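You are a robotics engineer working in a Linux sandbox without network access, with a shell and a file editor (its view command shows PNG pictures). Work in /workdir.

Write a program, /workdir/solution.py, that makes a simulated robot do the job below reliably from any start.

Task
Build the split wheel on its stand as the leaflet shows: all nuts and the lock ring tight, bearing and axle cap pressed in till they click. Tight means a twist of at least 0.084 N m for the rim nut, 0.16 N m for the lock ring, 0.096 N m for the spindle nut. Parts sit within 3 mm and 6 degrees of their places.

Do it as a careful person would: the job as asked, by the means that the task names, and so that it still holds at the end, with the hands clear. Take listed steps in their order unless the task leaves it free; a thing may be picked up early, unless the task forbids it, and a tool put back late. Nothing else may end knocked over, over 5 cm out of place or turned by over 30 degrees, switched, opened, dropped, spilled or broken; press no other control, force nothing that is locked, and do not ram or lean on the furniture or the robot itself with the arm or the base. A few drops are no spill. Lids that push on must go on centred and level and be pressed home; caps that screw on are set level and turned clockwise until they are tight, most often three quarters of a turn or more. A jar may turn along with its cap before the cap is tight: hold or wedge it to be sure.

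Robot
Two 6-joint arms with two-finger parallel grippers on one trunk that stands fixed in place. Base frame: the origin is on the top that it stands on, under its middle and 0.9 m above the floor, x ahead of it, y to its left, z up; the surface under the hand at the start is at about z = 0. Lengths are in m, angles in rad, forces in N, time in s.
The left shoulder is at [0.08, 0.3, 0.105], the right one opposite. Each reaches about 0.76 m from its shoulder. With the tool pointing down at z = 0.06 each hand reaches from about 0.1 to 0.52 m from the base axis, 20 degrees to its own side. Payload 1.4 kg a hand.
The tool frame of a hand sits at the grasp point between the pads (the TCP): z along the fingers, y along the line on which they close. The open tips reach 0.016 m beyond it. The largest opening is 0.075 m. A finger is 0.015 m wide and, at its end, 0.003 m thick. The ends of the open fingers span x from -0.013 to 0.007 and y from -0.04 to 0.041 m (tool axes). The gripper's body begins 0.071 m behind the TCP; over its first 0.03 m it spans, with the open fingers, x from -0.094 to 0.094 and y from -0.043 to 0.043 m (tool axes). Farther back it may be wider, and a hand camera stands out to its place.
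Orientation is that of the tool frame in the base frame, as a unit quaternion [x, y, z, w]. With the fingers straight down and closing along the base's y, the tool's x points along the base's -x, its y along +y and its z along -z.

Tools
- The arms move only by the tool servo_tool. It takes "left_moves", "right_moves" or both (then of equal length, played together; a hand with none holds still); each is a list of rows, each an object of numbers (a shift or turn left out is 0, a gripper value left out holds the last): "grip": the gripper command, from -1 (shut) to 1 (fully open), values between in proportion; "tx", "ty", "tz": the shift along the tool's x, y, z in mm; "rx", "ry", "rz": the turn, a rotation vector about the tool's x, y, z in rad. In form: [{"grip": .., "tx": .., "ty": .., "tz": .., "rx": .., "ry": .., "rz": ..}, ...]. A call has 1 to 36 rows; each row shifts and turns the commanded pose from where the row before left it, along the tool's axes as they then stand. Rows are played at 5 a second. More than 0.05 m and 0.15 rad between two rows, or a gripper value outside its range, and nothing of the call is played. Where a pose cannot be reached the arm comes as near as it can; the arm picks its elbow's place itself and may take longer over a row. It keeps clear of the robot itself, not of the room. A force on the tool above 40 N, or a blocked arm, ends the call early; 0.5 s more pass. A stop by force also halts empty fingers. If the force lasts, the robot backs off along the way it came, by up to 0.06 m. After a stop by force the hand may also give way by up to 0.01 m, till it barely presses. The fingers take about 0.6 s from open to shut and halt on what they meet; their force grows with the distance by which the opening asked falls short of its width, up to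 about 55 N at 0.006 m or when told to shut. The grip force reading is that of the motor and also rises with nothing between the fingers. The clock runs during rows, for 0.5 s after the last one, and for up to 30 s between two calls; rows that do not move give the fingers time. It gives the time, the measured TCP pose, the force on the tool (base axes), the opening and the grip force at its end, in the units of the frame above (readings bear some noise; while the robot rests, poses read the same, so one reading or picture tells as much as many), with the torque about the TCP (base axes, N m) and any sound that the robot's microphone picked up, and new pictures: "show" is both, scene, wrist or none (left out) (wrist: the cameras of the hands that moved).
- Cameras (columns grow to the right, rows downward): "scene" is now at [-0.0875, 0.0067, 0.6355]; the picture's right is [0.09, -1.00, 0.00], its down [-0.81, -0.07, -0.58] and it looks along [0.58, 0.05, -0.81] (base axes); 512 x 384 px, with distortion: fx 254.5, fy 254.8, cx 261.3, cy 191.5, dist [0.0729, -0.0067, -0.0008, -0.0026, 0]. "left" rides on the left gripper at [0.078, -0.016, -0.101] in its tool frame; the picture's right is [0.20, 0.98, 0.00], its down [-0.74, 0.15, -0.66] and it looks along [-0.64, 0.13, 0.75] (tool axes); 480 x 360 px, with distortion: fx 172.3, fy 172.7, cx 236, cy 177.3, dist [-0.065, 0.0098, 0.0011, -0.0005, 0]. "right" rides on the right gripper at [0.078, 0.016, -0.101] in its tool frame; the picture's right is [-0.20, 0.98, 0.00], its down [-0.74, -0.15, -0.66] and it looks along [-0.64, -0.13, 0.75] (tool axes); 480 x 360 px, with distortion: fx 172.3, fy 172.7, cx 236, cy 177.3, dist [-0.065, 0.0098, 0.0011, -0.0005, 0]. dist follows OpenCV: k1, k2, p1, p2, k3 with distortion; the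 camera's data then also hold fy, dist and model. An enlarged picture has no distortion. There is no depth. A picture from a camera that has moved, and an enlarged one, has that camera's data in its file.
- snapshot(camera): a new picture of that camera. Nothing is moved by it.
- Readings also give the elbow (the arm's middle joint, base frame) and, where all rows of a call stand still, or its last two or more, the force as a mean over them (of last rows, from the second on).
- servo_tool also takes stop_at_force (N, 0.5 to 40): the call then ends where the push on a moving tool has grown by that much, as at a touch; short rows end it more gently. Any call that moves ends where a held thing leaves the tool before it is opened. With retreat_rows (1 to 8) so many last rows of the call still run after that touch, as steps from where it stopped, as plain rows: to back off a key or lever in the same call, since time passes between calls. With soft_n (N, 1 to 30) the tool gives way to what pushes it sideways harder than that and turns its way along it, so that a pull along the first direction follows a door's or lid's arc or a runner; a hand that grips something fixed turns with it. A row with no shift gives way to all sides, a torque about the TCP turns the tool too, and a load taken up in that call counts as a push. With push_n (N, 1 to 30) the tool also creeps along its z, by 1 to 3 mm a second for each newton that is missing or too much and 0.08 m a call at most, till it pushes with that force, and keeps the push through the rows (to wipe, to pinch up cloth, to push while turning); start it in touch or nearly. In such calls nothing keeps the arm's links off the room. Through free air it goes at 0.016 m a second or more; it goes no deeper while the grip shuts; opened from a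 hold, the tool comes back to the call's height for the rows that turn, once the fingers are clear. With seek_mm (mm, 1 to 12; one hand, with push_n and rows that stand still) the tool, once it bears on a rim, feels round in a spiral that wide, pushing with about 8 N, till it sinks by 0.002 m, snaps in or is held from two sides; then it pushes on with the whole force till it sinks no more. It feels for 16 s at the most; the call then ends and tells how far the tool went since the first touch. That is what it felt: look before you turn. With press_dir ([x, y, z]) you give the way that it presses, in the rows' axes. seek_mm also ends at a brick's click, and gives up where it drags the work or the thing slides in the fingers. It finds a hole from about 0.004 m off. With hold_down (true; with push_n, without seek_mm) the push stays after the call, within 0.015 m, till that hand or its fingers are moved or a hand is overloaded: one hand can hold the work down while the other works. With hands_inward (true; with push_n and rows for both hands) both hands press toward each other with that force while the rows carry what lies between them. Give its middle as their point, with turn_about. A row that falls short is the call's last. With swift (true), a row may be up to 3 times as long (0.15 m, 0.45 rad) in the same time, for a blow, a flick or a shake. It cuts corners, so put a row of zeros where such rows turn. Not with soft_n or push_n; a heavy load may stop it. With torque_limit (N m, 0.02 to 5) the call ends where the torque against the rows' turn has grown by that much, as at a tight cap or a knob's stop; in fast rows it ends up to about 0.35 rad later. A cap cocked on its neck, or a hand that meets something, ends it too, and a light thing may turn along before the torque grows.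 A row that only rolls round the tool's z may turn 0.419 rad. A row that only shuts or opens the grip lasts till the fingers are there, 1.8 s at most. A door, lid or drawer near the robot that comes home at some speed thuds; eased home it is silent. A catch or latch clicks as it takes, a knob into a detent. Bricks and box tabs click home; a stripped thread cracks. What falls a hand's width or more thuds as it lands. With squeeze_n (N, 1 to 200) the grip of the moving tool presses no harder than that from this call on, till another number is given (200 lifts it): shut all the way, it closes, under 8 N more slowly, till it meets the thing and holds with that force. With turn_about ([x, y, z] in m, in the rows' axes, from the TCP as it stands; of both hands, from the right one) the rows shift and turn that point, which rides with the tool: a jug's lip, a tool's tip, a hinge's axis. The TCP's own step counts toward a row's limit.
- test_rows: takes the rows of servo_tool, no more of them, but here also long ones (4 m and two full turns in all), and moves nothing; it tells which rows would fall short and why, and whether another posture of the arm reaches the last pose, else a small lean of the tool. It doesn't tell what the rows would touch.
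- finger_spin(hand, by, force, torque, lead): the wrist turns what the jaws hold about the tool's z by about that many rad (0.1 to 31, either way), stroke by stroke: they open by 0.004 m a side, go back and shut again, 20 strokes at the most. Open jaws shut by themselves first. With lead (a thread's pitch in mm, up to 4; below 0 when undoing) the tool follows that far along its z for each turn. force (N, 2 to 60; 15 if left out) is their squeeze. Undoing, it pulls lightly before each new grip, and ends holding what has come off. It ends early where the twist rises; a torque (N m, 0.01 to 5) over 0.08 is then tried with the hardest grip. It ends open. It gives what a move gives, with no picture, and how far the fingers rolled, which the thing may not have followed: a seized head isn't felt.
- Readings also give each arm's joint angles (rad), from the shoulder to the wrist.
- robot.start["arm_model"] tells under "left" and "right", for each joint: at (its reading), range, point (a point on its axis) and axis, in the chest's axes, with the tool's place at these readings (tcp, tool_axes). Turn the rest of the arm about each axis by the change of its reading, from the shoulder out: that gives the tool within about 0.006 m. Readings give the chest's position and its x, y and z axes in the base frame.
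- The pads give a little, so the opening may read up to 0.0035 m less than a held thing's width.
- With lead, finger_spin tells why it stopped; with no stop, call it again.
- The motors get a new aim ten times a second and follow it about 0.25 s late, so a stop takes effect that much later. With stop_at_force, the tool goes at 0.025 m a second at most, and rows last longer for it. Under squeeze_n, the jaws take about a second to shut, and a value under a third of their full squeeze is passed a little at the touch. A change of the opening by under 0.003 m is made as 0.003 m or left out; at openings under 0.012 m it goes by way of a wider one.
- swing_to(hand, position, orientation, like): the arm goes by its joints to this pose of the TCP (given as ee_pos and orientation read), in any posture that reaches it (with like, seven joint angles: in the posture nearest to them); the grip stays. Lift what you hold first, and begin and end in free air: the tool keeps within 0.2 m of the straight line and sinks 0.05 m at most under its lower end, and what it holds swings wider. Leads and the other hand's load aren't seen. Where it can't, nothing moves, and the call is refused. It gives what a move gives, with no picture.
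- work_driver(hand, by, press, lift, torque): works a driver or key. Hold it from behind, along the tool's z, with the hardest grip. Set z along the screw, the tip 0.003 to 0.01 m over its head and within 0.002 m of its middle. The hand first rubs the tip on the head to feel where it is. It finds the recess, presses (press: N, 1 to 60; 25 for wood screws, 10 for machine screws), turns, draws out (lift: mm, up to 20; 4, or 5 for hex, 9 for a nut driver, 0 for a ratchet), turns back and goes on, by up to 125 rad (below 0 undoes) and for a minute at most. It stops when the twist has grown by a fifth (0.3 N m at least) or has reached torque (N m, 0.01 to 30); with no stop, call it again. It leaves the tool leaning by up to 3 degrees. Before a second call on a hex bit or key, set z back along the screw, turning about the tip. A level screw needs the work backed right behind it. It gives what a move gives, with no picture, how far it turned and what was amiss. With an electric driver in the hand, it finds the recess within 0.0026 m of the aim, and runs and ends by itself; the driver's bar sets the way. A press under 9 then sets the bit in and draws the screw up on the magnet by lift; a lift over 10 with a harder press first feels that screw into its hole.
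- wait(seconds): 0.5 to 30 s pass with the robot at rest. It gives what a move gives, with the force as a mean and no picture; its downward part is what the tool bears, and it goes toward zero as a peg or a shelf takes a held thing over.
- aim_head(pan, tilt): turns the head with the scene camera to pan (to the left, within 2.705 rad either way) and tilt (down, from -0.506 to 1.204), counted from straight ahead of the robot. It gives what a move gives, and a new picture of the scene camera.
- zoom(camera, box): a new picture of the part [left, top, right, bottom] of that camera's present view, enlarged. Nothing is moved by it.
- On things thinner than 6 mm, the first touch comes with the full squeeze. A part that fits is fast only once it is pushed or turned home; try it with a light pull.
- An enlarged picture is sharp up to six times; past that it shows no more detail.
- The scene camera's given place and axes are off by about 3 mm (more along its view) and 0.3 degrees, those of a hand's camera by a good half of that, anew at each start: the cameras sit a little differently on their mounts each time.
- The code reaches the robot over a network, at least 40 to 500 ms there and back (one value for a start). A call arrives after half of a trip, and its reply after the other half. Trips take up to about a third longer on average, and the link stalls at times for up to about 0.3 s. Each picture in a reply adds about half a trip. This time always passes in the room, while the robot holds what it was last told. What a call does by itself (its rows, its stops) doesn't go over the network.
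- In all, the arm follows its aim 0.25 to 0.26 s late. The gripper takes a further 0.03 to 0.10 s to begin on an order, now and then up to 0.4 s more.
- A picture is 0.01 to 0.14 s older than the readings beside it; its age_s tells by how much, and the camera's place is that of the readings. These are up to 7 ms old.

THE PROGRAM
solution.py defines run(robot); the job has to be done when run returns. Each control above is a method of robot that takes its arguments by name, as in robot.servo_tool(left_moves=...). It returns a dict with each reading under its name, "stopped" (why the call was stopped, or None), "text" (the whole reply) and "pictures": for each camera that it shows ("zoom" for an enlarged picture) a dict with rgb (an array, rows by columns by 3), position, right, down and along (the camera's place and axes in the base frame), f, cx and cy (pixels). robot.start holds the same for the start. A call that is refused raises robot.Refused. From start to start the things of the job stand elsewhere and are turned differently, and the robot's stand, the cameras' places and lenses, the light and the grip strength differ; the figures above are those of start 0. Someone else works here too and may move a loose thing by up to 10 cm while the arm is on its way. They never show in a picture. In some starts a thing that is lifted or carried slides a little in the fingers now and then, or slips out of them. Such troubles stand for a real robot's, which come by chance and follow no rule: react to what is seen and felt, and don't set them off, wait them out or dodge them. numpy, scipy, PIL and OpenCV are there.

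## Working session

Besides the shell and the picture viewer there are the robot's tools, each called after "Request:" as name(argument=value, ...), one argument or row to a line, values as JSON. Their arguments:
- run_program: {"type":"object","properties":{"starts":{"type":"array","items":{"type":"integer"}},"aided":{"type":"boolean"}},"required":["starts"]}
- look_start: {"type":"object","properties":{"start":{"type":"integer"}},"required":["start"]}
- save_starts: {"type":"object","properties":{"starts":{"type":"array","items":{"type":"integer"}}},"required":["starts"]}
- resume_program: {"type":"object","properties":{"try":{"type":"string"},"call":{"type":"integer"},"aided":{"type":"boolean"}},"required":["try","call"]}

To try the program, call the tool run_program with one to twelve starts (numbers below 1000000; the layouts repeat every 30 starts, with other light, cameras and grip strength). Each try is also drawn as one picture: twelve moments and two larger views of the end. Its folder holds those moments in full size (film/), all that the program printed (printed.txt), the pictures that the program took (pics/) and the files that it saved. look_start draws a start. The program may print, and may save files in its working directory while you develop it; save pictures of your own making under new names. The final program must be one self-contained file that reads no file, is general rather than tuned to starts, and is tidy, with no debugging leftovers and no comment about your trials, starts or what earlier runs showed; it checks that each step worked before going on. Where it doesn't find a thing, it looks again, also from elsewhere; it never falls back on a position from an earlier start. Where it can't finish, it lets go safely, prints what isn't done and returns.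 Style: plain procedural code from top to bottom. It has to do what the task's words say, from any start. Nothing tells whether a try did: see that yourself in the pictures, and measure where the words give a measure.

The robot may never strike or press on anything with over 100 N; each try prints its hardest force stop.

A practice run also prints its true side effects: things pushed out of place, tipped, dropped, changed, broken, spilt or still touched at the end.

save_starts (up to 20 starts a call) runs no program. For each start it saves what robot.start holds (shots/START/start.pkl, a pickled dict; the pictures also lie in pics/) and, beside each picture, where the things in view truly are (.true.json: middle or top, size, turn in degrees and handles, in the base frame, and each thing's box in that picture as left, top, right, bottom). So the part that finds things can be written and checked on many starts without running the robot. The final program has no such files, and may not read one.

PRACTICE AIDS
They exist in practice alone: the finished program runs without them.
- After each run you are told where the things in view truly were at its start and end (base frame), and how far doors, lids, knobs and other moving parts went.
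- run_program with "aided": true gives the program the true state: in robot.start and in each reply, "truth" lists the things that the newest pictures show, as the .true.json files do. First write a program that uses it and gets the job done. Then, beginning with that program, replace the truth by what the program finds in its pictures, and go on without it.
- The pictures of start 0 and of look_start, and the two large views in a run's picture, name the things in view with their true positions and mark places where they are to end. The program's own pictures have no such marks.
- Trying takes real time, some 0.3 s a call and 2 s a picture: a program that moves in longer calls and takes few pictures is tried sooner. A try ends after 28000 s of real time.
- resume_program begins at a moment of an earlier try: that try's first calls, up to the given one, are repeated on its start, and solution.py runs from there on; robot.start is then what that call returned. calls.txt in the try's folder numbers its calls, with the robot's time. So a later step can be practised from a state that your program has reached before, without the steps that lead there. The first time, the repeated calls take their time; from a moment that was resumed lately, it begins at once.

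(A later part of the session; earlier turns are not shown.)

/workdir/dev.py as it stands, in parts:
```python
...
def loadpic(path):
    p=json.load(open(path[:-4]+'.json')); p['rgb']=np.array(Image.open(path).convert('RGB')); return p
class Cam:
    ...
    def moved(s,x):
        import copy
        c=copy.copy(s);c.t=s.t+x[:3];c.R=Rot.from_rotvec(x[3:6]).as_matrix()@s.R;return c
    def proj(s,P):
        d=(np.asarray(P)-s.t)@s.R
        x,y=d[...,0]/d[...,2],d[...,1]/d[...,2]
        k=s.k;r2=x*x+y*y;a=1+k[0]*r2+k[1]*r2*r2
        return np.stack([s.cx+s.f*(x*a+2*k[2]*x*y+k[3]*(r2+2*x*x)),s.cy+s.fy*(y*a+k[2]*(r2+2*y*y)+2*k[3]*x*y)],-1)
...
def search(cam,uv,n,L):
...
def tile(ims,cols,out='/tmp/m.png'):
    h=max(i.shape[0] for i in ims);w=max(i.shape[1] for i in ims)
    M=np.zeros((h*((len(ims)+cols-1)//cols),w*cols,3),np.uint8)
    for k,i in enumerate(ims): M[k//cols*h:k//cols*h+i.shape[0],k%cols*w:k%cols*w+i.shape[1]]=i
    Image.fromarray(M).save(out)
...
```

View /tmp/m.png

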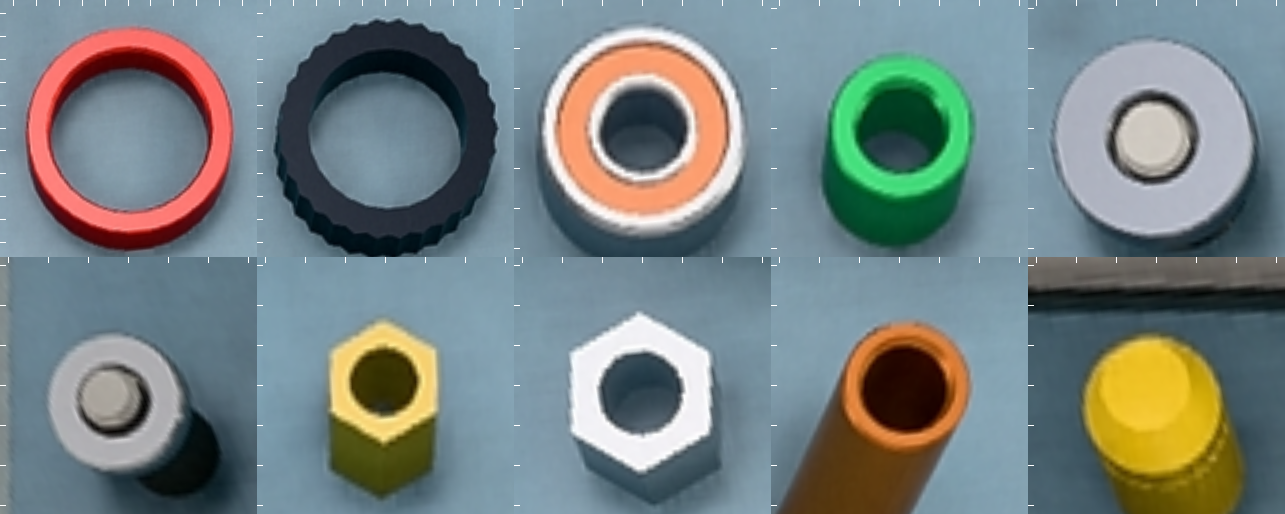

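```bash
cd /workdir; cat > trk.py <<'E'
from dev import *
MM=0.001
def tube(ri,ro,h): return [(ri,0),(ro,0),(ro,h),(ri,h)]
SH={
 'red':dict(prof=tube(17.7,22.5,8)),
 'lock':dict(prof=tube(17.2,23.5,9)),
 'bearing':dict(prof=tube(5.5,13,8),rings=[(10.4,8),(7.1,8)]),
 'green':dict(prof=tube(5.7,9,10)),
 'wide':dict(prof=tube(5.5,12.5,3)),
 'washer':dict(prof=tube(4.5,8.5,2)),
 'nut':dict(prof=tube(4.2,6.5,10),hex=True),
 'snut':dict(prof=tube(5.2,8.5,9),hex=True),
 'tube':dict(prof=tube(5.5,8,38)),
 'cap':dict(prof=[(0,0),(8.5,0),(8.5,11),(5.5,14),(0,14)]),
 'rim':dict(prof=[(17.7,0),(69,0),(69,4),(23,4),(23,19),(17.7,19)]),
 'rotor':dict(prof=[(17.7,0),(55,0),(55,3),(23,3),(23,9),(17.7,9)]),
}
class Body:
    def __init__(s,kind,p,yaw=0.,R=None):
        s.kind=kind;s.p=np.array(p,float);s.R=Rot.from_euler('z',yaw).as_matrix() if R is None else R
def solid(kind):
    sh=SH[kind]
    if 'grid' not in sh:
        pr=np.array(sh['prof'],float);n=(pr.max(0)*5+3).astype(int)
        g=np.zeros((n[1],n[0]),np.uint8);cv2.fillPoly(g,[np.round(pr*5).astype(np.int32)],1)
        sh['grid']=cv2.erode(g,np.ones((3,3),np.uint8));sh['grid'][:1]=0
    return sh['grid']
STEPS=np.cumsum(np.minimum(0.3*1.15**np.arange(70),2.5))*MM
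def hidden(P,eye,bodies):
    d=eye-P;d/=np.linalg.norm(d,axis=1)[:,None]
    out=np.zeros(len(P),bool)
    for b in bodies:
        g=solid(b.kind);p=(P-b.p)@b.R;e=d@b.R
        c=np.array([0,0,g.shape[0]/10000])-p;t=np.clip((c*e).sum(1),0,STEPS[-1])
        i=np.nonzero((np.linalg.norm(c-t[:,None]*e,axis=1)<np.hypot(g.shape[0]/2,g.shape[1])/5000)&~out)[0]
        q=(p[i,None]+STEPS[:,None]*e[i,None])*5000
        r=np.round(np.hypot(q[...,0],q[...,1])).astype(int);z=np.round(q[...,2]).astype(int)
        out[i]=g[np.clip(z,0,g.shape[0]-1),np.minimum(r,g.shape[1]-1)].any(1)
    return out
def outline(b,eye,step):
    """points, tangents (body frame), tag"""
    sh=SH[b.kind];pr=np.array(sh['prof'],float)*MM;e=(eye-b.p)@b.R
    seg=np.roll(pr,-1,0)-pr;nr=np.c_[seg[:,1],-seg[:,0]];nr/=np.linalg.norm(nr,axis=1)[:,None]
    P=[];T=[];G=[]
    def ring(r,z,tag,keep=None,c=(0,0)):
        a=np.linspace(0,2*np.pi,int(np.clip(2*np.pi*r/step,16,120)),endpoint=False)
        u=np.c_[np.cos(a),np.sin(a),0*a];p=u*r+[c[0],c[1],z]
        k=np.ones(len(a),bool) if keep is None else keep(u,p)
        P.append(p[k]);T.append(np.c_[-u[:,1],u[:,0],0*a][k]);G.extend([tag]*k.sum())
    def line(p,q,tag):
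        n=int(np.clip(np.linalg.norm(q-p)/step,2,20));t=(np.arange(n)+1)/(n+1)
        P.append(p+t[:,None]*(q-p));T.append(np.tile((q-p)/np.linalg.norm(q-p),(n,1)));G.extend([tag]*n)
    for i,(r,z) in enumerate(pr):
        n0,n1=nr[i-1],nr[i]
        if r==0 or n0[0]*n1[1]-n0[1]*n1[0]<=0: continue
        if sh.get('hex') and r==pr[:,0].max():
            a=np.arange(7)*np.pi/3;v=np.c_[np.cos(a)*r/0.866,np.sin(a)*r/0.866,z+0*a]
            for k in range(6):
                m=(v[k]+v[k+1])/2
                if z>0 or (e-m)[:2]@m[:2]>0: line(v[k],v[k+1],i)
            continue
        def keep(u,p):
            f0=((e-p)*(u*n0[0]+[0,0,n0[1]])).sum(1)>0;f1=((e-p)*(u*n1[0]+[0,0,n1[1]])).sum(1)>0
            return (f0!=f1)|(f0&f1&(n0@n1<0.8))
        ring(r,z,i,keep)
        if n1[0]>0.99 and seg[i,1]>0.003 and np.hypot(*e[:2])>r:
            for sg in(1,-1):
                a=np.arctan2(e[1],e[0])+sg*np.arccos(r/np.hypot(*e[:2]));p=np.array([r*np.cos(a),r*np.sin(a),z])
                line(p,p+[0,0,seg[i,1]],100+i)
    for i,(r,z,*c) in enumerate(sh.get('rings',[])): ring(r*MM,z*MM,200+i,c=np.array(c or (0,0))*MM)
    return np.vstack(P),np.vstack(T),np.array(G)
def in_view(cam,P,m=4):
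    d=(P-cam.t)@cam.R;uv=cam.proj(P);h,w=cam.rgb.shape[:2]
    return (np.hypot(d[:,0],d[:,1])<2*d[:,2])&(uv[:,0]>m)&(uv[:,0]<w-m-1)&(uv[:,1]>m)&(uv[:,1]<h-m-1)
def sample(cam,bodies,blockers=(),px=5):
    P=[];T=[];B=[];G=[]
    for j,b in enumerate(bodies):
        p,t,g=outline(b,cam.t,px*np.linalg.norm(b.p-cam.t)/cam.f)
        P.append(p@b.R.T+b.p);T.append(t@b.R.T);B+=[j]*len(p);G.append(g)
    P,T,B,G=np.vstack(P),np.vstack(T),np.array(B),np.concatenate(G)
    k=in_view(cam,P)
    if getattr(cam,'mask',None) is not None:
        uv=np.round(cam.proj(P[k])).astype(int);k[k]=~cam.mask[uv[:,1],uv[:,0]]
    k[k]=~hidden(P[k],cam.t,list(bodies)+list(blockers))
    return P[k],T[k],B[k],G[k]
def normals(cam,P,T):
    uv=cam.proj(P);t=cam.proj(P+1e-4*T)-uv;t/=np.linalg.norm(t,axis=1)[:,None]+1e-12
    return uv,np.c_[t[:,1],-t[:,0]]
def edge_maps(cam):
    if not hasattr(cam,'maps'):
        im=np.sqrt(cam.img+10)
        gx=cv2.Sobel(im,-1,1,0)/8;gy=cv2.Sobel(im,-1,0,1)/8
        xx,xy,yy=(gx*gx).sum(2),(gx*gy).sum(2),(gy*gy).sum(2)
        mag=np.sqrt(xx+yy);th=0.5*np.arctan2(2*xy,xx-yy)
        w=mag**2/(mag**2+0.35**2)
        cam.maps=[(w*np.exp(4*(np.cos(2*(th-k*np.pi/8))-1))).astype(np.float32) for k in range(8)]
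    return cam.maps
def coarse(cam,P,T,place,sig,seed=0,N=1500):
    """place(x)->uv of P ; sig prior sigmas; cross-entropy search"""
    rng=np.random.default_rng(seed)
    uv,n=normals(cam,P,T);sig=np.array(sig,float)
    J=np.stack([(place(np.eye(len(sig))[i]*sig*0.01)-uv)/0.01 for i in range(len(sig))],-1)
    sel=rng.permutation(len(P))[:400];uv,n,J=uv[sel],n[sel],J[sel].astype(np.float32)
    k=np.round(np.arctan2(n[:,1],n[:,0])/(np.pi/8)).astype(int)%8
    maps=edge_maps(cam);h,w=maps[0].shape
    mu=np.zeros(len(sig));C=np.eye(len(sig));Jf=J.reshape(-1,len(sig));H=Jf.T@Jf/len(Jf)
    for it in range(14):
        spread=np.sqrt(np.trace(H@C))
        M=np.stack([cv2.GaussianBlur(m,(0,0),max(spread*0.3,0.7)) for m in maps])
        X=rng.multivariate_normal(mu,C,N*(3 if it==0 else 1)).astype(np.float32)
        u=np.clip(np.rint(uv[:,0]+X@J[:,0].T),0,w-1).astype(int);v=np.clip(np.rint(uv[:,1]+X@J[:,1].T),0,h-1).astype(int)
        S=M[k,v,u].mean(1);S=np.log(S+1e-6)-0.004*(X*X).sum(1)
        E=X[np.argsort(-S)[:N//25]];mu=E.mean(0);C=0.25*C*0.8+np.cov(E.T).reshape(C.shape)*0.9
        if spread<1.0: break
    return mu*sig
def refine(views,model,sig,x0=None,Ls=(6,4,3,2)):
    """views: list of (cam,P,T); model(x,i,P)-> uv"""
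    sig=np.array(sig,float);x=np.zeros(len(sig)) if x0 is None else np.array(x0,float)
    for L in Ls:
        A=[];r=[];oks=[]
        for i,(cam,P,T) in enumerate(views):
            uv=model(x,i,P);t=model(x,i,P+1e-4*T)-uv;t/=np.linalg.norm(t,axis=1)[:,None]+1e-12;n=np.c_[t[:,1],-t[:,0]]
            off,ok=search(cam,uv,n,L)
            J=np.stack([((model(x+np.eye(len(sig))[k]*sig*1e-3,i,P)-uv)*n).sum(1)*1e3 for k in range(len(sig))],-1)
            A.append(J);r.append(off);oks.append(ok)
        A,r,ok=np.vstack(A),np.concatenate(r),np.concatenate(oks);d=np.zeros(len(sig))
        for c in(L/2,L/3,L/4,L/4):
            w=ok/(1+((r-A@d)/c)**2)**2/2.0**2
            Hh=A.T@(A*w[:,None])+np.eye(len(sig));d=np.linalg.solve(Hh,A.T@(w*r)-x/sig)
        x=x+d*sig;res=np.where(ok,r-A@d,9)
    return x,res,np.linalg.inv(Hh)*np.outer(sig,sig)
def truth_bodies():
    B=[('red',.244,-.01,.009),('lock',.244,-.08,.009),('bearing',.308,-.022,.009),('green',.308,-.07,.009),('wide',.23,.176,.018),('snut',.219,.114,.009),('tube',.24,-.158,.009),('cap',.402,.186,.009),('rim',.352,-.178,.009),('rotor',.262,-.279,.019)]
    B+=[('washer',x,.422,.018) for x in(.272,.312,.352,.392)]+[('nut',x,y,.009) for x in(.36,.402) for y in(-.018,-.062)]
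    return [Body(k,p) for k,*p in B]
E
cat > /tmp/a.py <<'E'
import sys,time;sys.path.insert(0,'/workdir')
from trk import *
SH['hub']=dict(prof=[(0,0),(69,0),(69,10),(63.5,10),(63.5,42),(17,42),(17,85),(5,85),(5,115),(0,115)])
SH['tyre']=dict(prof=[(64,2),(70,0),(84,1),(90,7),(92,18),(90,30),(84,36),(70,37),(64,35)])
blk=[Body('hub',(.322,.094,.009))]
L=pickle.load(open('runs/006_start0/log.pkl','rb'))
out=[];ims=[]
for i,(t,r,c) in enumerate(L):
    if t!='snap': continue
    t0=time.time()
    cam=Cam(r['pictures']['left']);rd=L[i-1][1];tcp=np.array(rd['left_ee_pos'])
    m=np.zeros(cam.rgb.shape[:2],np.uint8)
    cv2.fillPoly(m,[np.array([(186,140),(193,146),(178,260),(270,260),(272,162),(282,157),(370,260),(370,360),(85,360),(88,230)])],1);cam.mask=m>0
    bs=truth_bodies()+[Body('tyre',(.324,.294,.009))]
    def mv(x):
        c=cam.moved(np.r_[x[:3]+Rot.from_rotvec(x[3:]).apply(cam.t-tcp)-(cam.t-tcp),x[3:]]);return c
    P,T,B,G=sample(cam,bs,blk)
    sig=[.005]*3+[.04]*3
    x=coarse(cam,P,T,lambda x:mv(x).proj(P),sig)
    P,T,B,G=sample(mv(x),bs[:-1],blk+bs[-1:],px=2)
    x,res,C=refine([(cam,P,T)],lambda x,i,P:mv(x).proj(P),sig,x,Ls=(3,2,2))
    print(i,tcp,np.round(rd['left_joint angles'],2),(x[:3]*1000).round(1),np.degrees(x[3:]).round(2),len(P),(abs(res)<1).mean().round(2),round(time.time()-t0,1))
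    out.append((i,x));ims.append((mv(x),P))
pickle.dump(out,open('/tmp/x.pkl','wb'))
o=[]
for c,P in [ims[k] for k in(0,2,5,9,11,16)]:
    im=c.rgb.copy();uv=np.round(c.proj(P)).astype(int);im[uv[:,1],uv[:,0]]=(255,0,255);o.append(im[:270])
tile(o,3)
E
rm /tmp/m.png; python3 /tmp/a.py
```

```text
40 [0.3231 0.0935 0.1553] [0.66 0.44 0.   1.17 1.53 1.57 0.06] [-0.3  3.5 -4.2] [0.97 1.39 1.31] 851 0.74 0.2
43 [0.3227 0.0934 0.1545] [0.56 0.36 0.   1.28 1.5  1.57 0.86] [-0.3  2.7 -4.5] [1.02 1.58 1.22] 733 0.71 0.1
46 [0.3229 0.0937 0.1544] [0.54 0.21 0.   1.48 1.46 1.57 1.74] [-1.   3.8 -4.8] [1.22 1.47 1.27] 306 0.67 0.1
49 [0.3221 0.0943 0.1555] [0.66 0.43 0.   1.18 1.53 1.57 0.06] [-0.1  3.9 -4.5] [1.03 1.42 1.32] 852 0.73 0.1
52 [0.3228 0.0946 0.1545] [ 0.76  0.36  0.    1.28  1.5   1.57 -0.83] [-2.6  5.2 -5.2] [1.26 0.9  1.53] 746 0.67 0.1
55 [0.3224 0.0938 0.1547] [ 0.8   0.23  0.    1.45  1.46  1.57 -1.6 ] [ 0.5  2.3 -3.1] [2.9  1.79 0.96] 559 0.67 0.1
58 [0.322  0.0933 0.155 ] [ 0.77  0.36  0.    1.28  1.5   1.57 -0.84] [-3.2  4.2 -5.4] [1.2  0.89 1.29] 763 0.66 0.1
61 [0.3219 0.0935 0.155 ] [0.66 0.43 0.   1.18 1.53 1.57 0.06] [-0.9  3.  -4.5] [1.   1.43 1.12] 854 0.74 0.1
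64 [0.2706 0.0305 0.1524] [0.9  0.46 0.   1.14 1.53 1.57 0.08] [ 1.   5.1 -5.6] [1.73 1.36 1.4 ] 870 0.78 0.1
67 [0.3228 0.0064 0.0781] [0.84 0.68 0.   1.11 1.36 1.58 0.03] [ 1.1  6.1 -6.1] [1.61 1.78 1.22] 989 0.75 0.1
70 [0.324  0.0036 0.077 ] [ 0.93  0.61  0.    1.22  1.32  1.57 -0.88] [-0.   8.3 -6.6] [1.92 0.68 1.75] 716 0.65 0.1
73 [0.3039 0.0017 0.0778] [0.78 0.5  0.   1.38 1.25 1.57 1.16] [ 1.9  6.2 -6.5] [1.74 1.69 1.31] 798 0.76 0.2
76 [0.2618 0.028  0.1512] [0.88 0.44 0.   1.18 1.52 1.57 0.38] [ 1.3  5.  -5.3] [1.77 1.35 1.44] 954 0.73 0.1
79 [0.2744 0.2308 0.1516] [ 0.29 -0.01  0.    1.73  1.42  1.57  0.09] [-0.4  1.  -2.2] [-0.05  1.82  1.24] 826 0.73 0.1
82 [0.3229 0.3353 0.1093] [-0.    0.07  0.    1.82  1.25  1.57 -0.92] [-1.  -2.5 -2.7] [-1.11  1.51  1.26] 677 0.77 0.1
85 [0.3254 0.3354 0.1077] [-0.26  0.09  0.    1.8   1.25  1.57  0.83] [-1.1 -2.2 -2.4] [-1.34  0.64  0.41] 150 0.97 0.1
88 [0.3148 0.4349 0.078 ] [-0.48  0.24  0.    1.74  1.16  1.57 -0.09] [ 2.7 -6.2 -1.5] [-1.24  0.7   1.23] 237 0.93 0.1
```

View /tmp/m.png

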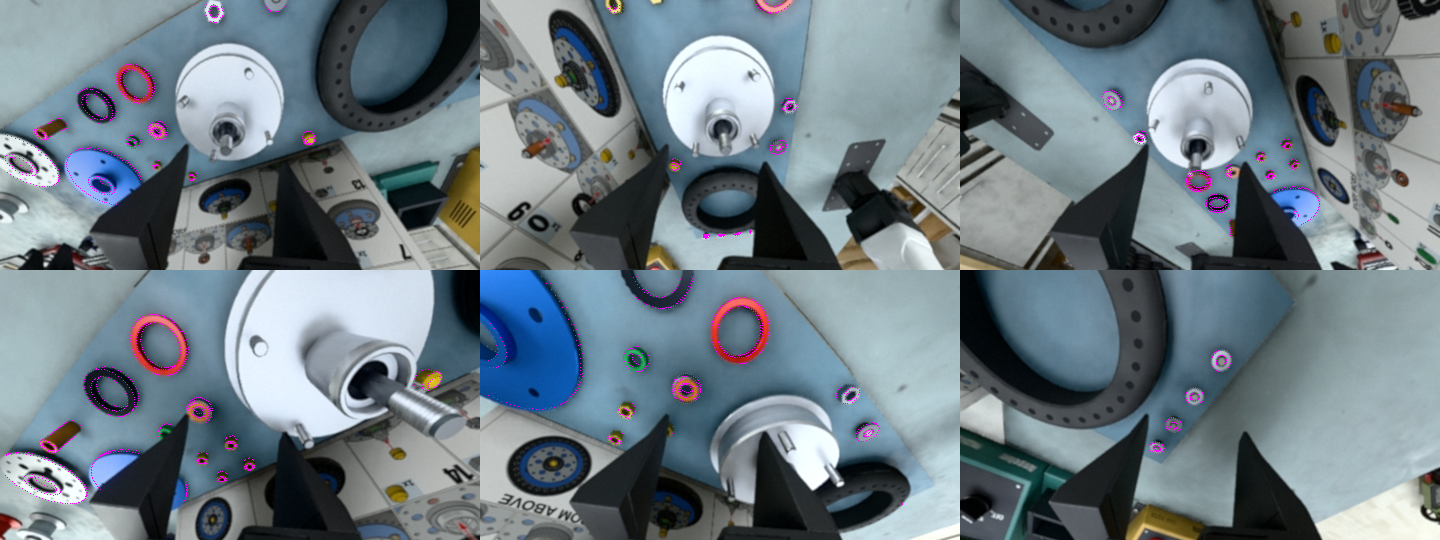

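```bash
cd /workdir; cat > /tmp/b.py <<'E'
import sys,time;sys.path.insert(0,'/workdir')
from trk import *
import copy
SH['hub']=dict(prof=[(0,0),(69,0),(69,10),(63.5,10),(63.5,42),(17,42),(17,85),(5,85),(5,115),(0,115)])
SH['tyre']=dict(prof=[(64,2),(70,0),(84,1),(90,7),(92,18),(90,30),(84,36),(70,37),(64,35)])
blk=[Body('hub',(.322,.094,.009)),Body('tyre',(.324,.294,.009))]
L=pickle.load(open('runs/006_start0/log.pkl','rb'))
X=dict(pickle.load(open('/tmp/x.pkl','rb')))
def fmask(cam,raw):
    m=np.zeros(cam.rgb.shape[:2],np.uint8)
    poly=np.array([(186,140),(193,146),(178,260),(270,260),(272,162),(282,157),(370,260),(370,360),(85,360),(88,230)],float)
    cv2.fillPoly(m,[np.round(cam.proj(raw.t+raw.ray(poly)*0.1)).astype(np.int32)],1);cam.mask=m>0
cams=[]
bs=[b for b in truth_bodies() if b.kind not in('rim','rotor','cap')]
for i in [40,43,49,52,58,61,64,67,70,73,76,79,82,88]:
    raw=Cam(L[i][1]['pictures']['left']);z=Cam(L[i+1][1]['pictures']['zoom']);tcp=np.array(L[i-1][1]['left_ee_pos'])
    fmask(raw,raw);fmask(z,raw)
    def mv(cam,x): return cam.moved(np.r_[x[:3]+Rot.from_rotvec(x[3:]).apply(cam.t-tcp)-(cam.t-tcp),x[3:]])
    V=[(c,)+sample(mv(c,X[i]),bs,blk,px=2)[:2] for c in(raw,z)]
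    x,res,C=refine(V,lambda x,k,P:mv(V[k][0],x).proj(P),[.005]*3+[.04]*3,X[i],Ls=(3,2,2))
    print(i,(x[:3]*1000).round(1),np.degrees(x[3:]).round(2),(abs(res)<1).mean().round(2),np.sqrt(np.diag(C))[:3]*1000)
    cams+=[mv(z,x),mv(raw,x)]
d='runs/003_start0/pics/'
sc=[Cam(loadpic(d+'%03d_zoom.png'%i)) for i in range(3,12)]
x=np.zeros(6);P,T,_,_=sample(sc[4],bs,blk)
x=coarse(sc[4],P,T,lambda x:sc[4].moved(x).proj(P),[.003]*3+[.005]*3)
V=[(c,)+sample(c.moved(x),bs,blk,px=3)[:2] for c in sc]
x,res,C=refine(V,lambda x,k,P:V[k][0].moved(x).proj(P),[.003]*3+[.005]*3,x,Ls=(6,4,3,2,2));print(x,(abs(res)<1).mean(),np.sqrt(np.diag(C)))
sc=[c.moved(x) for c in sc]
pickle.dump((cams,sc),open('/tmp/cams.pkl','wb'))
E
python3 /tmp/b.py
cat > /tmp/c.py <<'E'
import sys,time;sys.path.insert(0,'/workdir')
from trk import *
cams,sc=pickle.load(open('/tmp/cams.pkl','rb'))
def acc(c,rs,zs,cs):
    a=np.linspace(0,2*np.pi,48,endpoint=False)
    R,Z,A=np.meshgrid(rs,zs,a,indexing='ij')
    P=np.stack([c[0]+R*np.cos(A),c[1]+R*np.sin(A),Z],-1).reshape(-1,3);T=np.stack([-np.sin(A),np.cos(A),0*A],-1).reshape(-1,3)
    S=0
    for cam in cs:
        uv,n=normals(cam,P,T);ok=in_view(cam,P);uv=np.where(ok[:,None],uv,0)
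        im=np.sqrt(cam.img+10);gx=cv2.Sobel(im,-1,1,0)/8;gy=cv2.Sobel(im,-1,0,1)/8
        m=np.sqrt((gx**2+gy**2).sum(2));lap=np.maximum(m-cv2.GaussianBlur(m,(0,0),1.5),0);lap=lap/(lap+0.08)
        u=np.round(uv).astype(int)
        g=np.linalg.norm(gx[u[:,1],u[:,0]]*n[:,:1]+gy[u[:,1],u[:,0]]*n[:,1:],axis=1)/(m[u[:,1],u[:,0]]+1e-3)
        S=S+(ok*g**6*map_coordinates(lap,[uv[:,1],uv[:,0]],order=1)).reshape(R.shape).mean(2)
    return S/len(cs)
if __name__=='__main__':
    from scipy.ndimage import maximum_filter
    rs=np.arange(0.003,0.075,0.0002);zs=np.arange(0.005,0.135,0.0004)
    cs=[cams[k] for k in(0,2,6,8,12,14,20)]+[sc[0]]
    best=[(acc((x,y),np.arange(.06,.067,.0003),np.arange(.044,.056,.0005),cs).max(),x,y) for x in np.arange(.320,.3251,.0005) for y in np.arange(.092,.0961,.0005)]
    print(max(best));c=max(best)[1:]
    S=acc(c,rs,zs,cs)
    pk=np.argwhere((S==maximum_filter(S,7))&(S>0.4*S.max()))
    for i,j in sorted(pk.tolist(),key=lambda k:-S[k[0],k[1]])[:30]: print(round(rs[i]*1000,1),round(zs[j]*1000,1),S[i,j].round(3),end=' | ')
    Image.fromarray(cv2.resize((S.T[::-1]/S.max()*255).astype(np.uint8),None,fx=1.5,fy=3)).save('/tmp/m.png')
E
rm /tmp/m.png; python3 /tmp/c.py
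```

```text
40 [ 0.3  2.4 -2.3] [1.6  1.68 1.27] 0.82 [0.9055 0.7909 1.0584]
43 [-0.8  2.9 -4.5] [0.97 1.42 1.2 ] 0.74 [0.6915 0.3676 0.2566]
49 [ 0.7  3.  -2.5] [1.65 1.76 1.31] 0.81 [0.8803 0.7793 1.064 ]
52 [-0.5  3.3 -3.8] [2.08 1.65 1.31] 0.77 [1.1587 1.1114 0.9618]
58 [-1.4  2.8 -4.4] [1.82 1.66 1.14] 0.77 [1.1141 1.046  0.9185]
61 [-0.3  1.8 -2.4] [1.68 1.71 1.08] 0.82 [0.8456 0.7778 1.009 ]
64 [ 0.7  5.1 -5.3] [1.86 1.41 1.45] 0.83 [0.4914 0.616  0.46  ]
67 [ 1.2  5.5 -5.2] [2.2  1.9  1.07] 0.82 [0.2866 0.2459 0.3524]
70 [ 0.7  7.8 -7.3] [2.04 1.53 1.41] 0.87 [0.4175 0.3237 0.2935]
73 [ 2.1  6.4 -6.6] [1.5  1.82 1.2 ] 0.78 [0.2037 0.1999 0.1745]
76 [ 1.1  4.7 -5.4] [1.86 1.32 1.47] 0.8 [0.4586 0.5207 0.2359]
79 [-0.6  0.4 -2.2] [0.   1.71 1.26] 0.76 [0.655  0.3752 0.2762]
82 [-1.4 -2.5 -2.7] [-1.18  1.3   1.28] 0.79 [0.593  0.3691 0.4592]
88 [ 3.2 -6.6 -0.8] [-1.14  1.17  1.44] 0.86 [0.4296 1.7054 0.7382]
[ 0.0013 -0.0014 -0.0022  0.0002  0.0014 -0.0044] 0.7998600419874038 [0.0007 0.0006 0.0006 0.0007 0.0011 0.0005]
(np.float64(0.2637383449137207), np.float64(0.32), np.float64(0.093))
62.8 47.4 0.266 | 14.0 96.2 0.257 | 9.4 89.4 0.254 | 15.2 92.6 0.248 | 14.6 94.6 0.247 | 13.4 89.8 0.236 | 11.4 92.6 0.22 | 64.6 45.4 0.212 | 74.2 26.6 0.21 | 60.0 51.0 0.209 | 64.8 58.6 0.198 | 66.6 42.2 0.195 | 72.8 16.2 0.187 | 17.6 98.2 0.183 | 65.2 21.4 0.177 | 4.4 131.4 0.175 | 17.4 93.0 0.174 | 4.0 119.8 0.174 | 10.8 86.2 0.173 | 68.8 37.4 0.171 | 73.0 21.4 0.169 | 19.8 101.4 0.169 | 57.0 57.0 0.165 | 19.2 103.4 0.163 | 73.0 12.2 0.162 | 65.2 16.6 0.16 | 72.4 9.8 0.157 | 17.6 87.4 0.157 | 55.4 59.0 0.155 | 64.2 27.0 0.155 | 
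```

View /tmp/m.png

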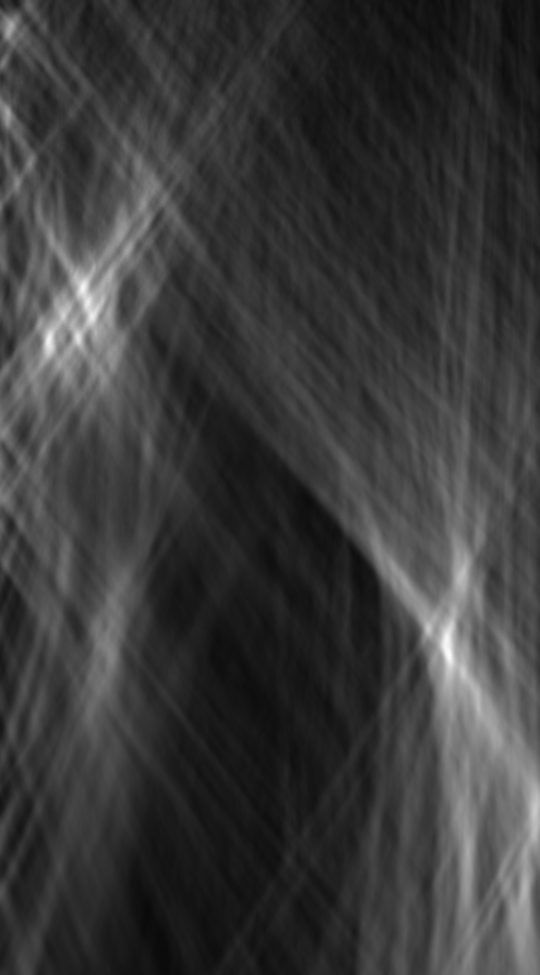

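```bash
cd /workdir; cat > /tmp/c.py <<'E'
import sys,time;sys.path.insert(0,'/workdir')
from trk import *
cams,sc=pickle.load(open('/tmp/cams.pkl','rb'))
SH['hub']=dict(prof=[(0,0),(72.5,0),(72.5,5),(64.5,5),(64.5,38),(63,40),(17,40),(17,87),(13.2,87),(13.2,79),(9.2,79),(9.2,45),(5,45),(5,121),(4,122),(0,122)])
SH['stud']=dict(prof=[(0,0),(4,0),(4,20),(3,21),(0,21)])
H=np.array([.322,.094,.009])
bs=[Body('hub',H)]+[Body('stud',H+[.052*np.cos(a),.052*np.sin(a),.04]) for a in np.radians([45,135,225,315])]
o=[]
for c,b in [(cams[2],(140,30,380,320)),(cams[14],(200,0,480,290)),(sc[0],(135,70,435,370))]:
    P=sample(c,bs,px=5)[0]
    im=cv2.resize(c.rgb,None,fx=2,fy=2,interpolation=cv2.INTER_CUBIC);uv=np.round(c.proj(P)*2+.5).astype(int)
    for u in uv: im[u[1]:u[1]+2,u[0]:u[0]+2]=(255,0,255)
    o.append(im[b[1]*2:b[3]*2,b[0]*2:b[2]*2])
tile(o,3)
E
rm /tmp/m.png; python3 /tmp/c.py
```

```text
(no output)
```

View /tmp/m.png

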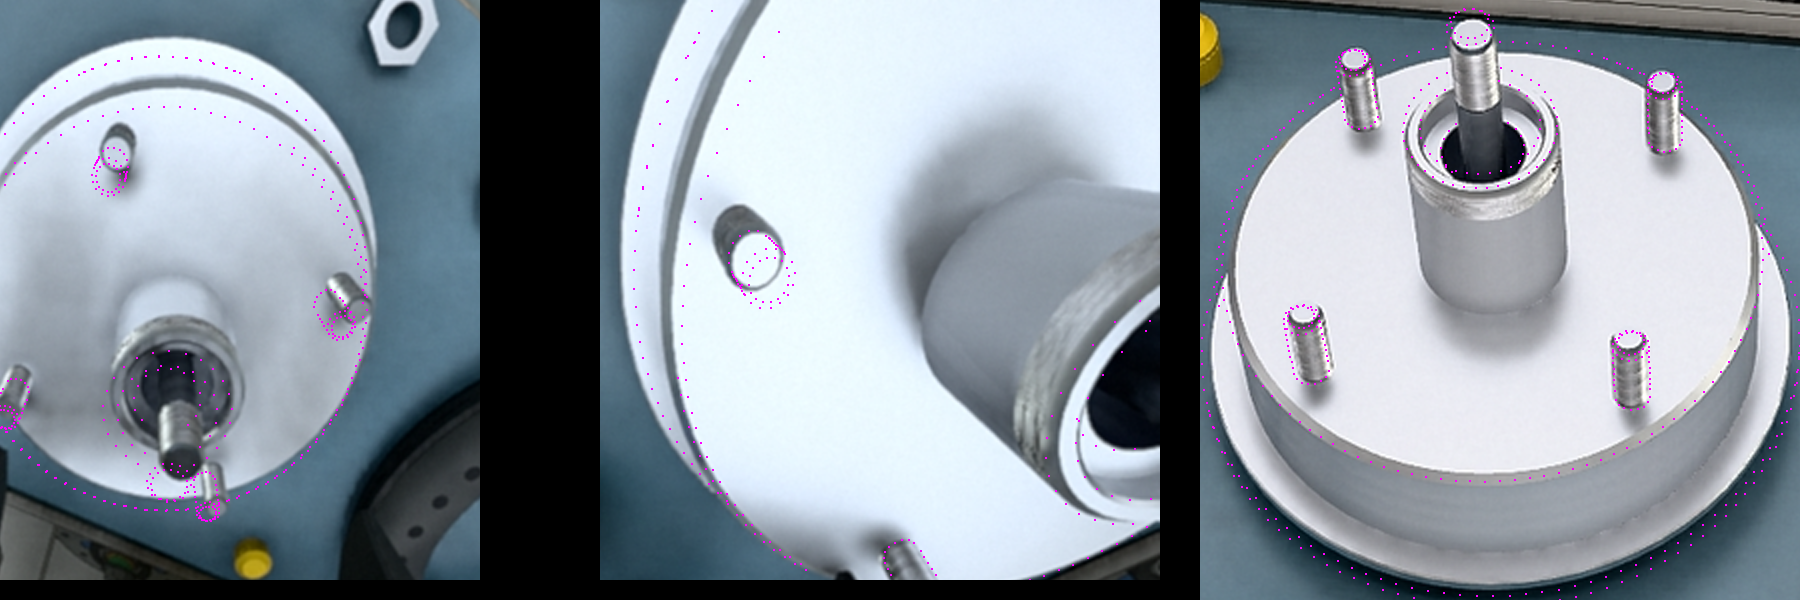

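```bash
cd /workdir; cat > /tmp/c.py <<'E'
import sys,time;sys.path.insert(0,'/workdir')
from trk import *
cams,sc=pickle.load(open('/tmp/cams.pkl','rb'))
def build(g):
    SH['hub']=dict(prof=[(0,0),(25,0),(25,g['fz0']),(g['fr'],g['fz0']),(g['fr'],g['fz']),(g['dr'],g['fz']),(g['dr'],g['dz0']),(g['tr'],g['tz']),(g['br'],g['tz']),(g['br'],g['bz0']),(g['br1'],g['bz']),(g['ir'],g['bz']),(g['ir'],g['iz']),(g['jr'],g['iz']),(g['jr'],45),(g['sr'],45),(g['sr'],g['sz0']),(g['sr1'],g['sz']),(0,g['sz'])])
    SH['stud']=dict(prof=[(0,0),(g['ur'],0),(g['ur'],g['uz0']),(g['ur1'],g['uz']),(0,g['uz'])])
    H=np.array([g['x']/1000,g['y']/1000,.009])
    return [Body('hub',H)]+[Body('stud',H+[g['R']/1000*np.cos(a),g['R']/1000*np.sin(a),g['tz']/1000]) for a in np.radians(g['yaw']+np.array([45,135,225,315]))]
g=dict(x=318,y=94,fz0=10,fr=71,fz=14,dr=63.5,dz0=43,tr=62,tz=45,br=17,bz0=89,br1=16,bz=90,ir=13.2,iz=82,jr=9.2,sr=5,sz0=123,sr1=4,sz=124,ur=4,uz0=20,ur1=3,uz=21,R=51.5,yaw=0)
if __name__=='__main__':
  bs=build(g)
  for k in range(0,24,2):
    c=cams[k];P,T,B,G=sample(c,bs,px=4)
    if len(P)<100: continue
    x=coarse(c,P,T,lambda x:c.proj(P+x),[.003]*3);print(k,len(P),x*1000)
  c=sc[0];P,T,B,G=sample(c,bs,px=4);print(coarse(c,P,T,lambda x:c.proj(P+x),[.003,.003,1e-5])*1000)
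E
python3 /tmp/c.py
```

```text
0 631 [-1.3863 -3.1638  0.1737]
2 639 [-2.0038 -0.5114 -2.7381]
4 633 [-1.1136 -3.1467  0.1132]
6 637 [-3.2687 -5.7591 -0.8612]
8 640 [-3.5129 -5.6509 -1.0845]
10 635 [-1.1902 -3.2145  0.1831]
12 558 [-0.4861 -1.5841 -0.0424]
14 292 [-1.0156 -0.8227  2.6727]
16 328 [-4.2916 -2.352  -0.4472]
18 273 [-1.4115  2.3898  1.6443]
20 530 [ 0.0073 -0.7855  0.5954]
22 210 [-1.2784 -5.0994  2.6505]
[ 1.0383 -0.402  -0.001 ]
```

```bash
cd /workdir; cat > ba.py <<'E'
from trk import *
def allpts(cam,bodies,px,steps=None):
    P=[];T=[];S=[]
    for j,b in enumerate(bodies):
        st=px*np.linalg.norm(b.p-cam.t)/cam.f if steps is None else steps[j]
        p,t,g=outline(b,cam.t,st);P.append(p@b.R.T+b.p);T.append(t@b.R.T);S.append(st)
    return np.vstack(P),np.vstack(T),S
def bundle(groups,g,free,build,Ls=(5,4,3,2,2,2),px=3,gsig=1.5,fixed=lambda:[]):
    """groups: list of list of cams sharing a pose"""
    g=dict(g);g0=dict(g)
    for L in Ls:
        bs=build(g);n=len(free)+6*len(groups);rows=[];rs=[];info=[]
        for gi,grp in enumerate(groups):
            for cam in grp:
                P,T,S=allpts(cam,bs,px);k=in_view(cam,P)
                if getattr(cam,'mask',None) is not None:
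                    uv=np.round(cam.proj(P[k])).astype(int);k[k]=~cam.mask[uv[:,1],uv[:,0]]
                k[k]=~hidden(P[k],cam.t,bs+fixed())
                uv,nn=normals(cam,P[k],T[k]);off,ok=search(cam,uv,nn,L)
                J=np.zeros((k.sum(),n))
                for j in range(6): J[:,len(free)+gi*6+j]=((cam.moved(np.eye(6)[j]*1e-6).proj(P[k])-uv)*nn).sum(1)*1e6*(.005 if j<3 else .03)
                info.append((cam,S,k,uv,nn,J,len(P),ok));rs.append(off)
        for j,name in enumerate(free):
            b2=build({**g,name:g[name]+1e-4})
            for cam,S,k,uv,nn,J,m,ok in info:
                P=allpts(cam,b2,px,S)[0]
                if len(P)==m: J[:,j]=np.clip(((cam.proj(P[k])-uv)*nn).sum(1)*1e4,-20,20)*gsig
        A=np.vstack([i[5] for i in info]);ok=np.concatenate([i[7] for i in info]);r=np.concatenate(rs);d=np.zeros(n)
        wv=np.concatenate([np.full(len(i[7]),1.0 if not i[0].k.any() else 0.3) for i in info])
        pr=np.r_[[(g[k]-g0[k])/gsig for k in free],np.zeros(n-len(free))]
        for c in(L/2,L/3,L/4,L/4):
            w=wv*ok/(1+((r-A@d)/c)**2)**2/4
            H=A.T@(A*w[:,None])+np.eye(n);d=np.linalg.solve(H,A.T@(w*r)-pr)
        for j,name in enumerate(free): g[name]+=d[j]*gsig
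        for gi,grp in enumerate(groups):
            x=d[len(free)+gi*6:][:6]*np.r_[[.005]*3,[.03]*3]
            grp[:]=[c.moved(x) for c in grp]
        print(L,(abs(r-A@d)<0.7).mean().round(3),end=' ')
    sd=np.sqrt(np.diag(np.linalg.inv(H)))*gsig
    print('\n',{k:(round(float(g[k]),2),round(float(sd[j]),2)) for j,k in enumerate(free)})
    return g
def overlay(c,bs,b=None,s=2,px=5,blk=()):
    P=sample(c,bs,blk,px=px)[0]
    im=cv2.resize(c.rgb,None,fx=s,fy=s,interpolation=cv2.INTER_CUBIC);uv=np.round((c.proj(P)+.5)*s-.5-(s>1)*.5).astype(int)
    for u in uv: im[u[1]:u[1]+1+(s>1),u[0]:u[0]+1+(s>1)]=(255,0,255)
    return im if b is None else im[b[1]*s:b[3]*s,b[0]*s:b[2]*s]
E
cat > /tmp/d.py <<'E'
import sys;sys.path.insert(0,'/workdir');sys.path.insert(0,'/tmp')
from ba import *
import c as C
cams,sc=C.cams,C.sc
SH['tyre']=dict(prof=[(64,2),(70,0),(84,1),(90,7),(92,18),(90,30),(84,36),(70,37),(64,35)])
tyre=[Body('tyre',(.324,.294,.009))]
small=[b for b in truth_bodies() if b.kind not in('rim','rotor','cap')]
build=lambda g:C.build(g)+small
bs=build(C.g);groups=[]
for k in range(0,24,2):
    z,raw=cams[k],cams[k+1]
    P,T,_,_=sample(raw,bs,tyre,px=4);x=coarse(raw,P,T,lambda x:raw.moved(x).proj(P),[.003]*3+[.015]*3);z,raw=z.moved(x),raw.moved(x)
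    P,T,_,_=sample(z,bs,tyre,px=4);x=coarse(z,P,T,lambda x:z.moved(x).proj(P),[.001]*3+[.005]*3);z,raw=z.moved(x),raw.moved(x)
    groups.append([z,raw])
groups.append([sc[k] for k in(0,2,3,4,5,7)])
g=bundle(groups,C.g,list(C.g),build,fixed=lambda:tyre,Ls=(6,5,4,3,3,2,2,2))
pickle.dump((groups,g),open('/tmp/g.pkl','wb'))
bs=build(g)
tile([overlay(groups[1][0],bs,(140,30,380,320)),overlay(groups[7][0],bs,(200,0,480,290)),overlay(groups[-1][0],bs,(135,70,435,370))],3)
E
rm /tmp/m.png; time python3 /tmp/d.py
```

```text
6 0.405 5 0.5 4 0.586 3 0.632 3 0.638 2 0.674 2 0.672 2 0.673 
 {'x': (314.35, 0.09), 'y': (92.12, 0.06), 'fz0': (16.7, 0.34), 'fr': (68.89, 0.07), 'fz': (17.33, 0.24), 'dr': (62.92, 0.29), 'dz0': (42.43, 0.88), 'tr': (61.03, 0.06), 'tz': (47.16, 0.16), 'br': (17.14, 0.13), 'bz0': (89.5, 1.12), 'br1': (15.82, 0.06), 'bz': (94.17, 0.19), 'ir': (13.92, 0.07), 'iz': (87.22, 0.28), 'jr': (9.28, 0.08), 'sr': (4.83, 0.14), 'sz0': (122.96, 1.39), 'sr1': (4.41, 0.1), 'sz': (126.14, 0.28), 'ur': (3.9, 0.03), 'uz0': (22.84, 0.56), 'ur1': (3.02, 0.05), 'uz': (25.19, 0.17), 'R': (50.13, 0.06), 'yaw': (-0.11, 0.05)}
real	0m46.680s
user	0m49.596s
sys	0m0.904s
```

View /tmp/m.png

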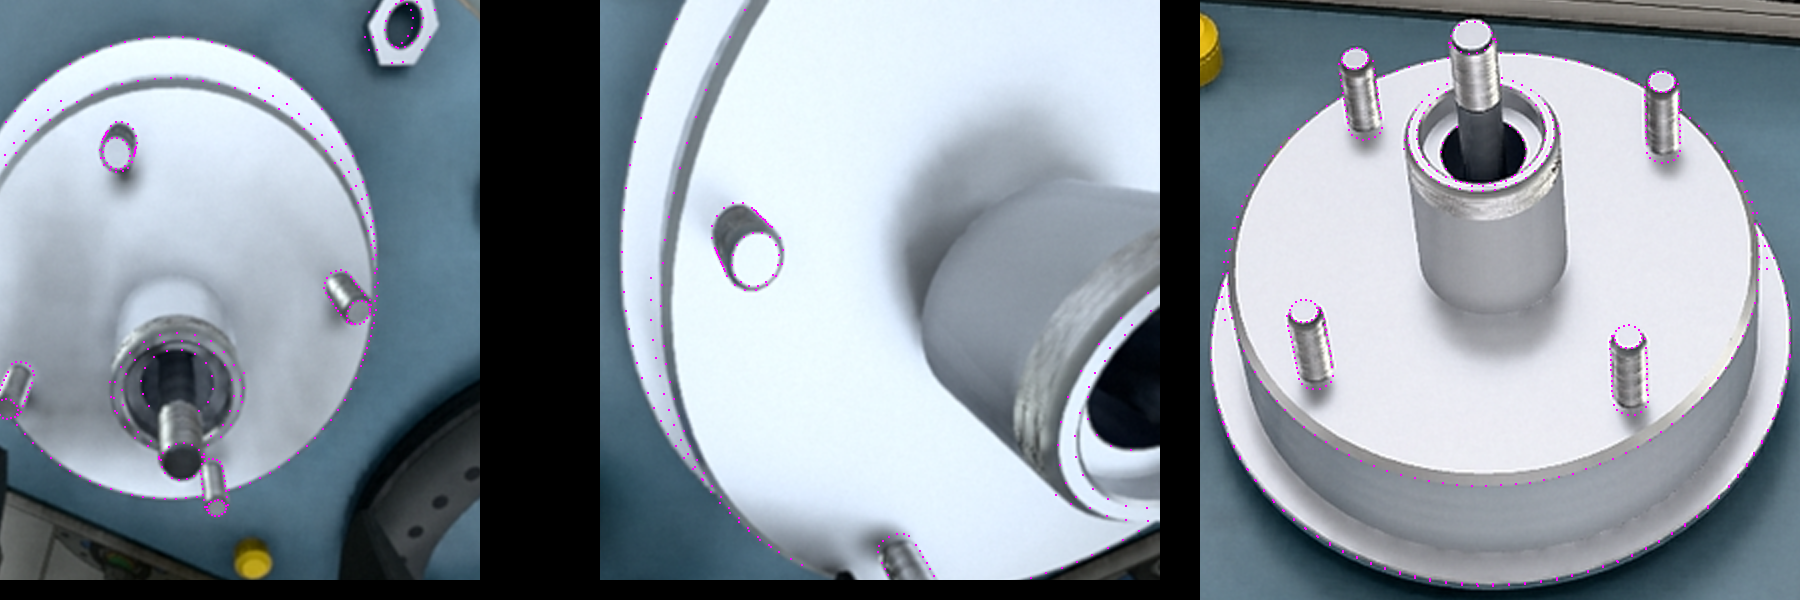

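```bash
cd /workdir; cat > /tmp/d2.py <<'E'
import sys;sys.path.insert(0,'/workdir');sys.path.insert(0,'/tmp')
from ba import *
import c as C
groups,g=pickle.load(open('/tmp/g.pkl','rb'))
SH['tyre']=dict(prof=[(64,2),(70,0),(84,1),(90,7),(92,18),(90,30),(84,36),(70,37),(64,35)])
tyre=[Body('tyre',(.324,.294,.009))]
small=[b for b in truth_bodies() if b.kind not in('rim','rotor','cap')]
build=lambda g:C.build(g)+small
g.update(fz0=14,fz=18,dz0=46,dr=62.3,tz=48,bz0=93.3,bz=94.5,sz0=125.3,sr=5,sr1=4,uz=23.5,uz0=22.5,ir=13.3)
g=bundle(groups,g,list(g),build,fixed=lambda:tyre,Ls=(4,3,3,3,2,2,2,2,2,2))
pickle.dump((groups,g),open('/tmp/g2.pkl','wb'))
bs=build(g)
tile([overlay(groups[4][0],bs,(100,30,380,320)),overlay(groups[-1][0],bs,(135,70,435,370))],2)
E
rm /tmp/m.png; time python3 /tmp/d2.py
```

```text
4 0.598 3 0.653 3 0.659 3 0.66 2 0.703 2 0.705 2 0.705 2 0.704 2 0.703 2 0.703 
 {'x': (314.05, 0.09), 'y': (92.02, 0.06), 'fz0': (17.74, 0.29), 'fr': (68.81, 0.06), 'fz': (18.11, 0.23), 'dr': (60.97, 0.15), 'dz0': (46.0, 1.49), 'tr': (60.9, 0.06), 'tz': (47.66, 0.16), 'br': (16.92, 0.1), 'bz0': (93.12, 0.42), 'br1': (15.8, 0.06), 'bz': (94.93, 0.18), 'ir': (13.9, 0.06), 'iz': (88.1, 0.29), 'jr': (9.27, 0.08), 'sr': (4.88, 0.2), 'sz0': (125.27, 1.04), 'sr1': (4.4, 0.08), 'sz': (126.79, 0.25), 'ur': (3.88, 0.03), 'uz0': (23.4, 0.34), 'ur1': (3.01, 0.05), 'uz': (25.31, 0.16), 'R': (50.0, 0.06), 'yaw': (-0.06, 0.05)}
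real	0m54.687s
user	0m55.657s
sys	0m0.668s
```

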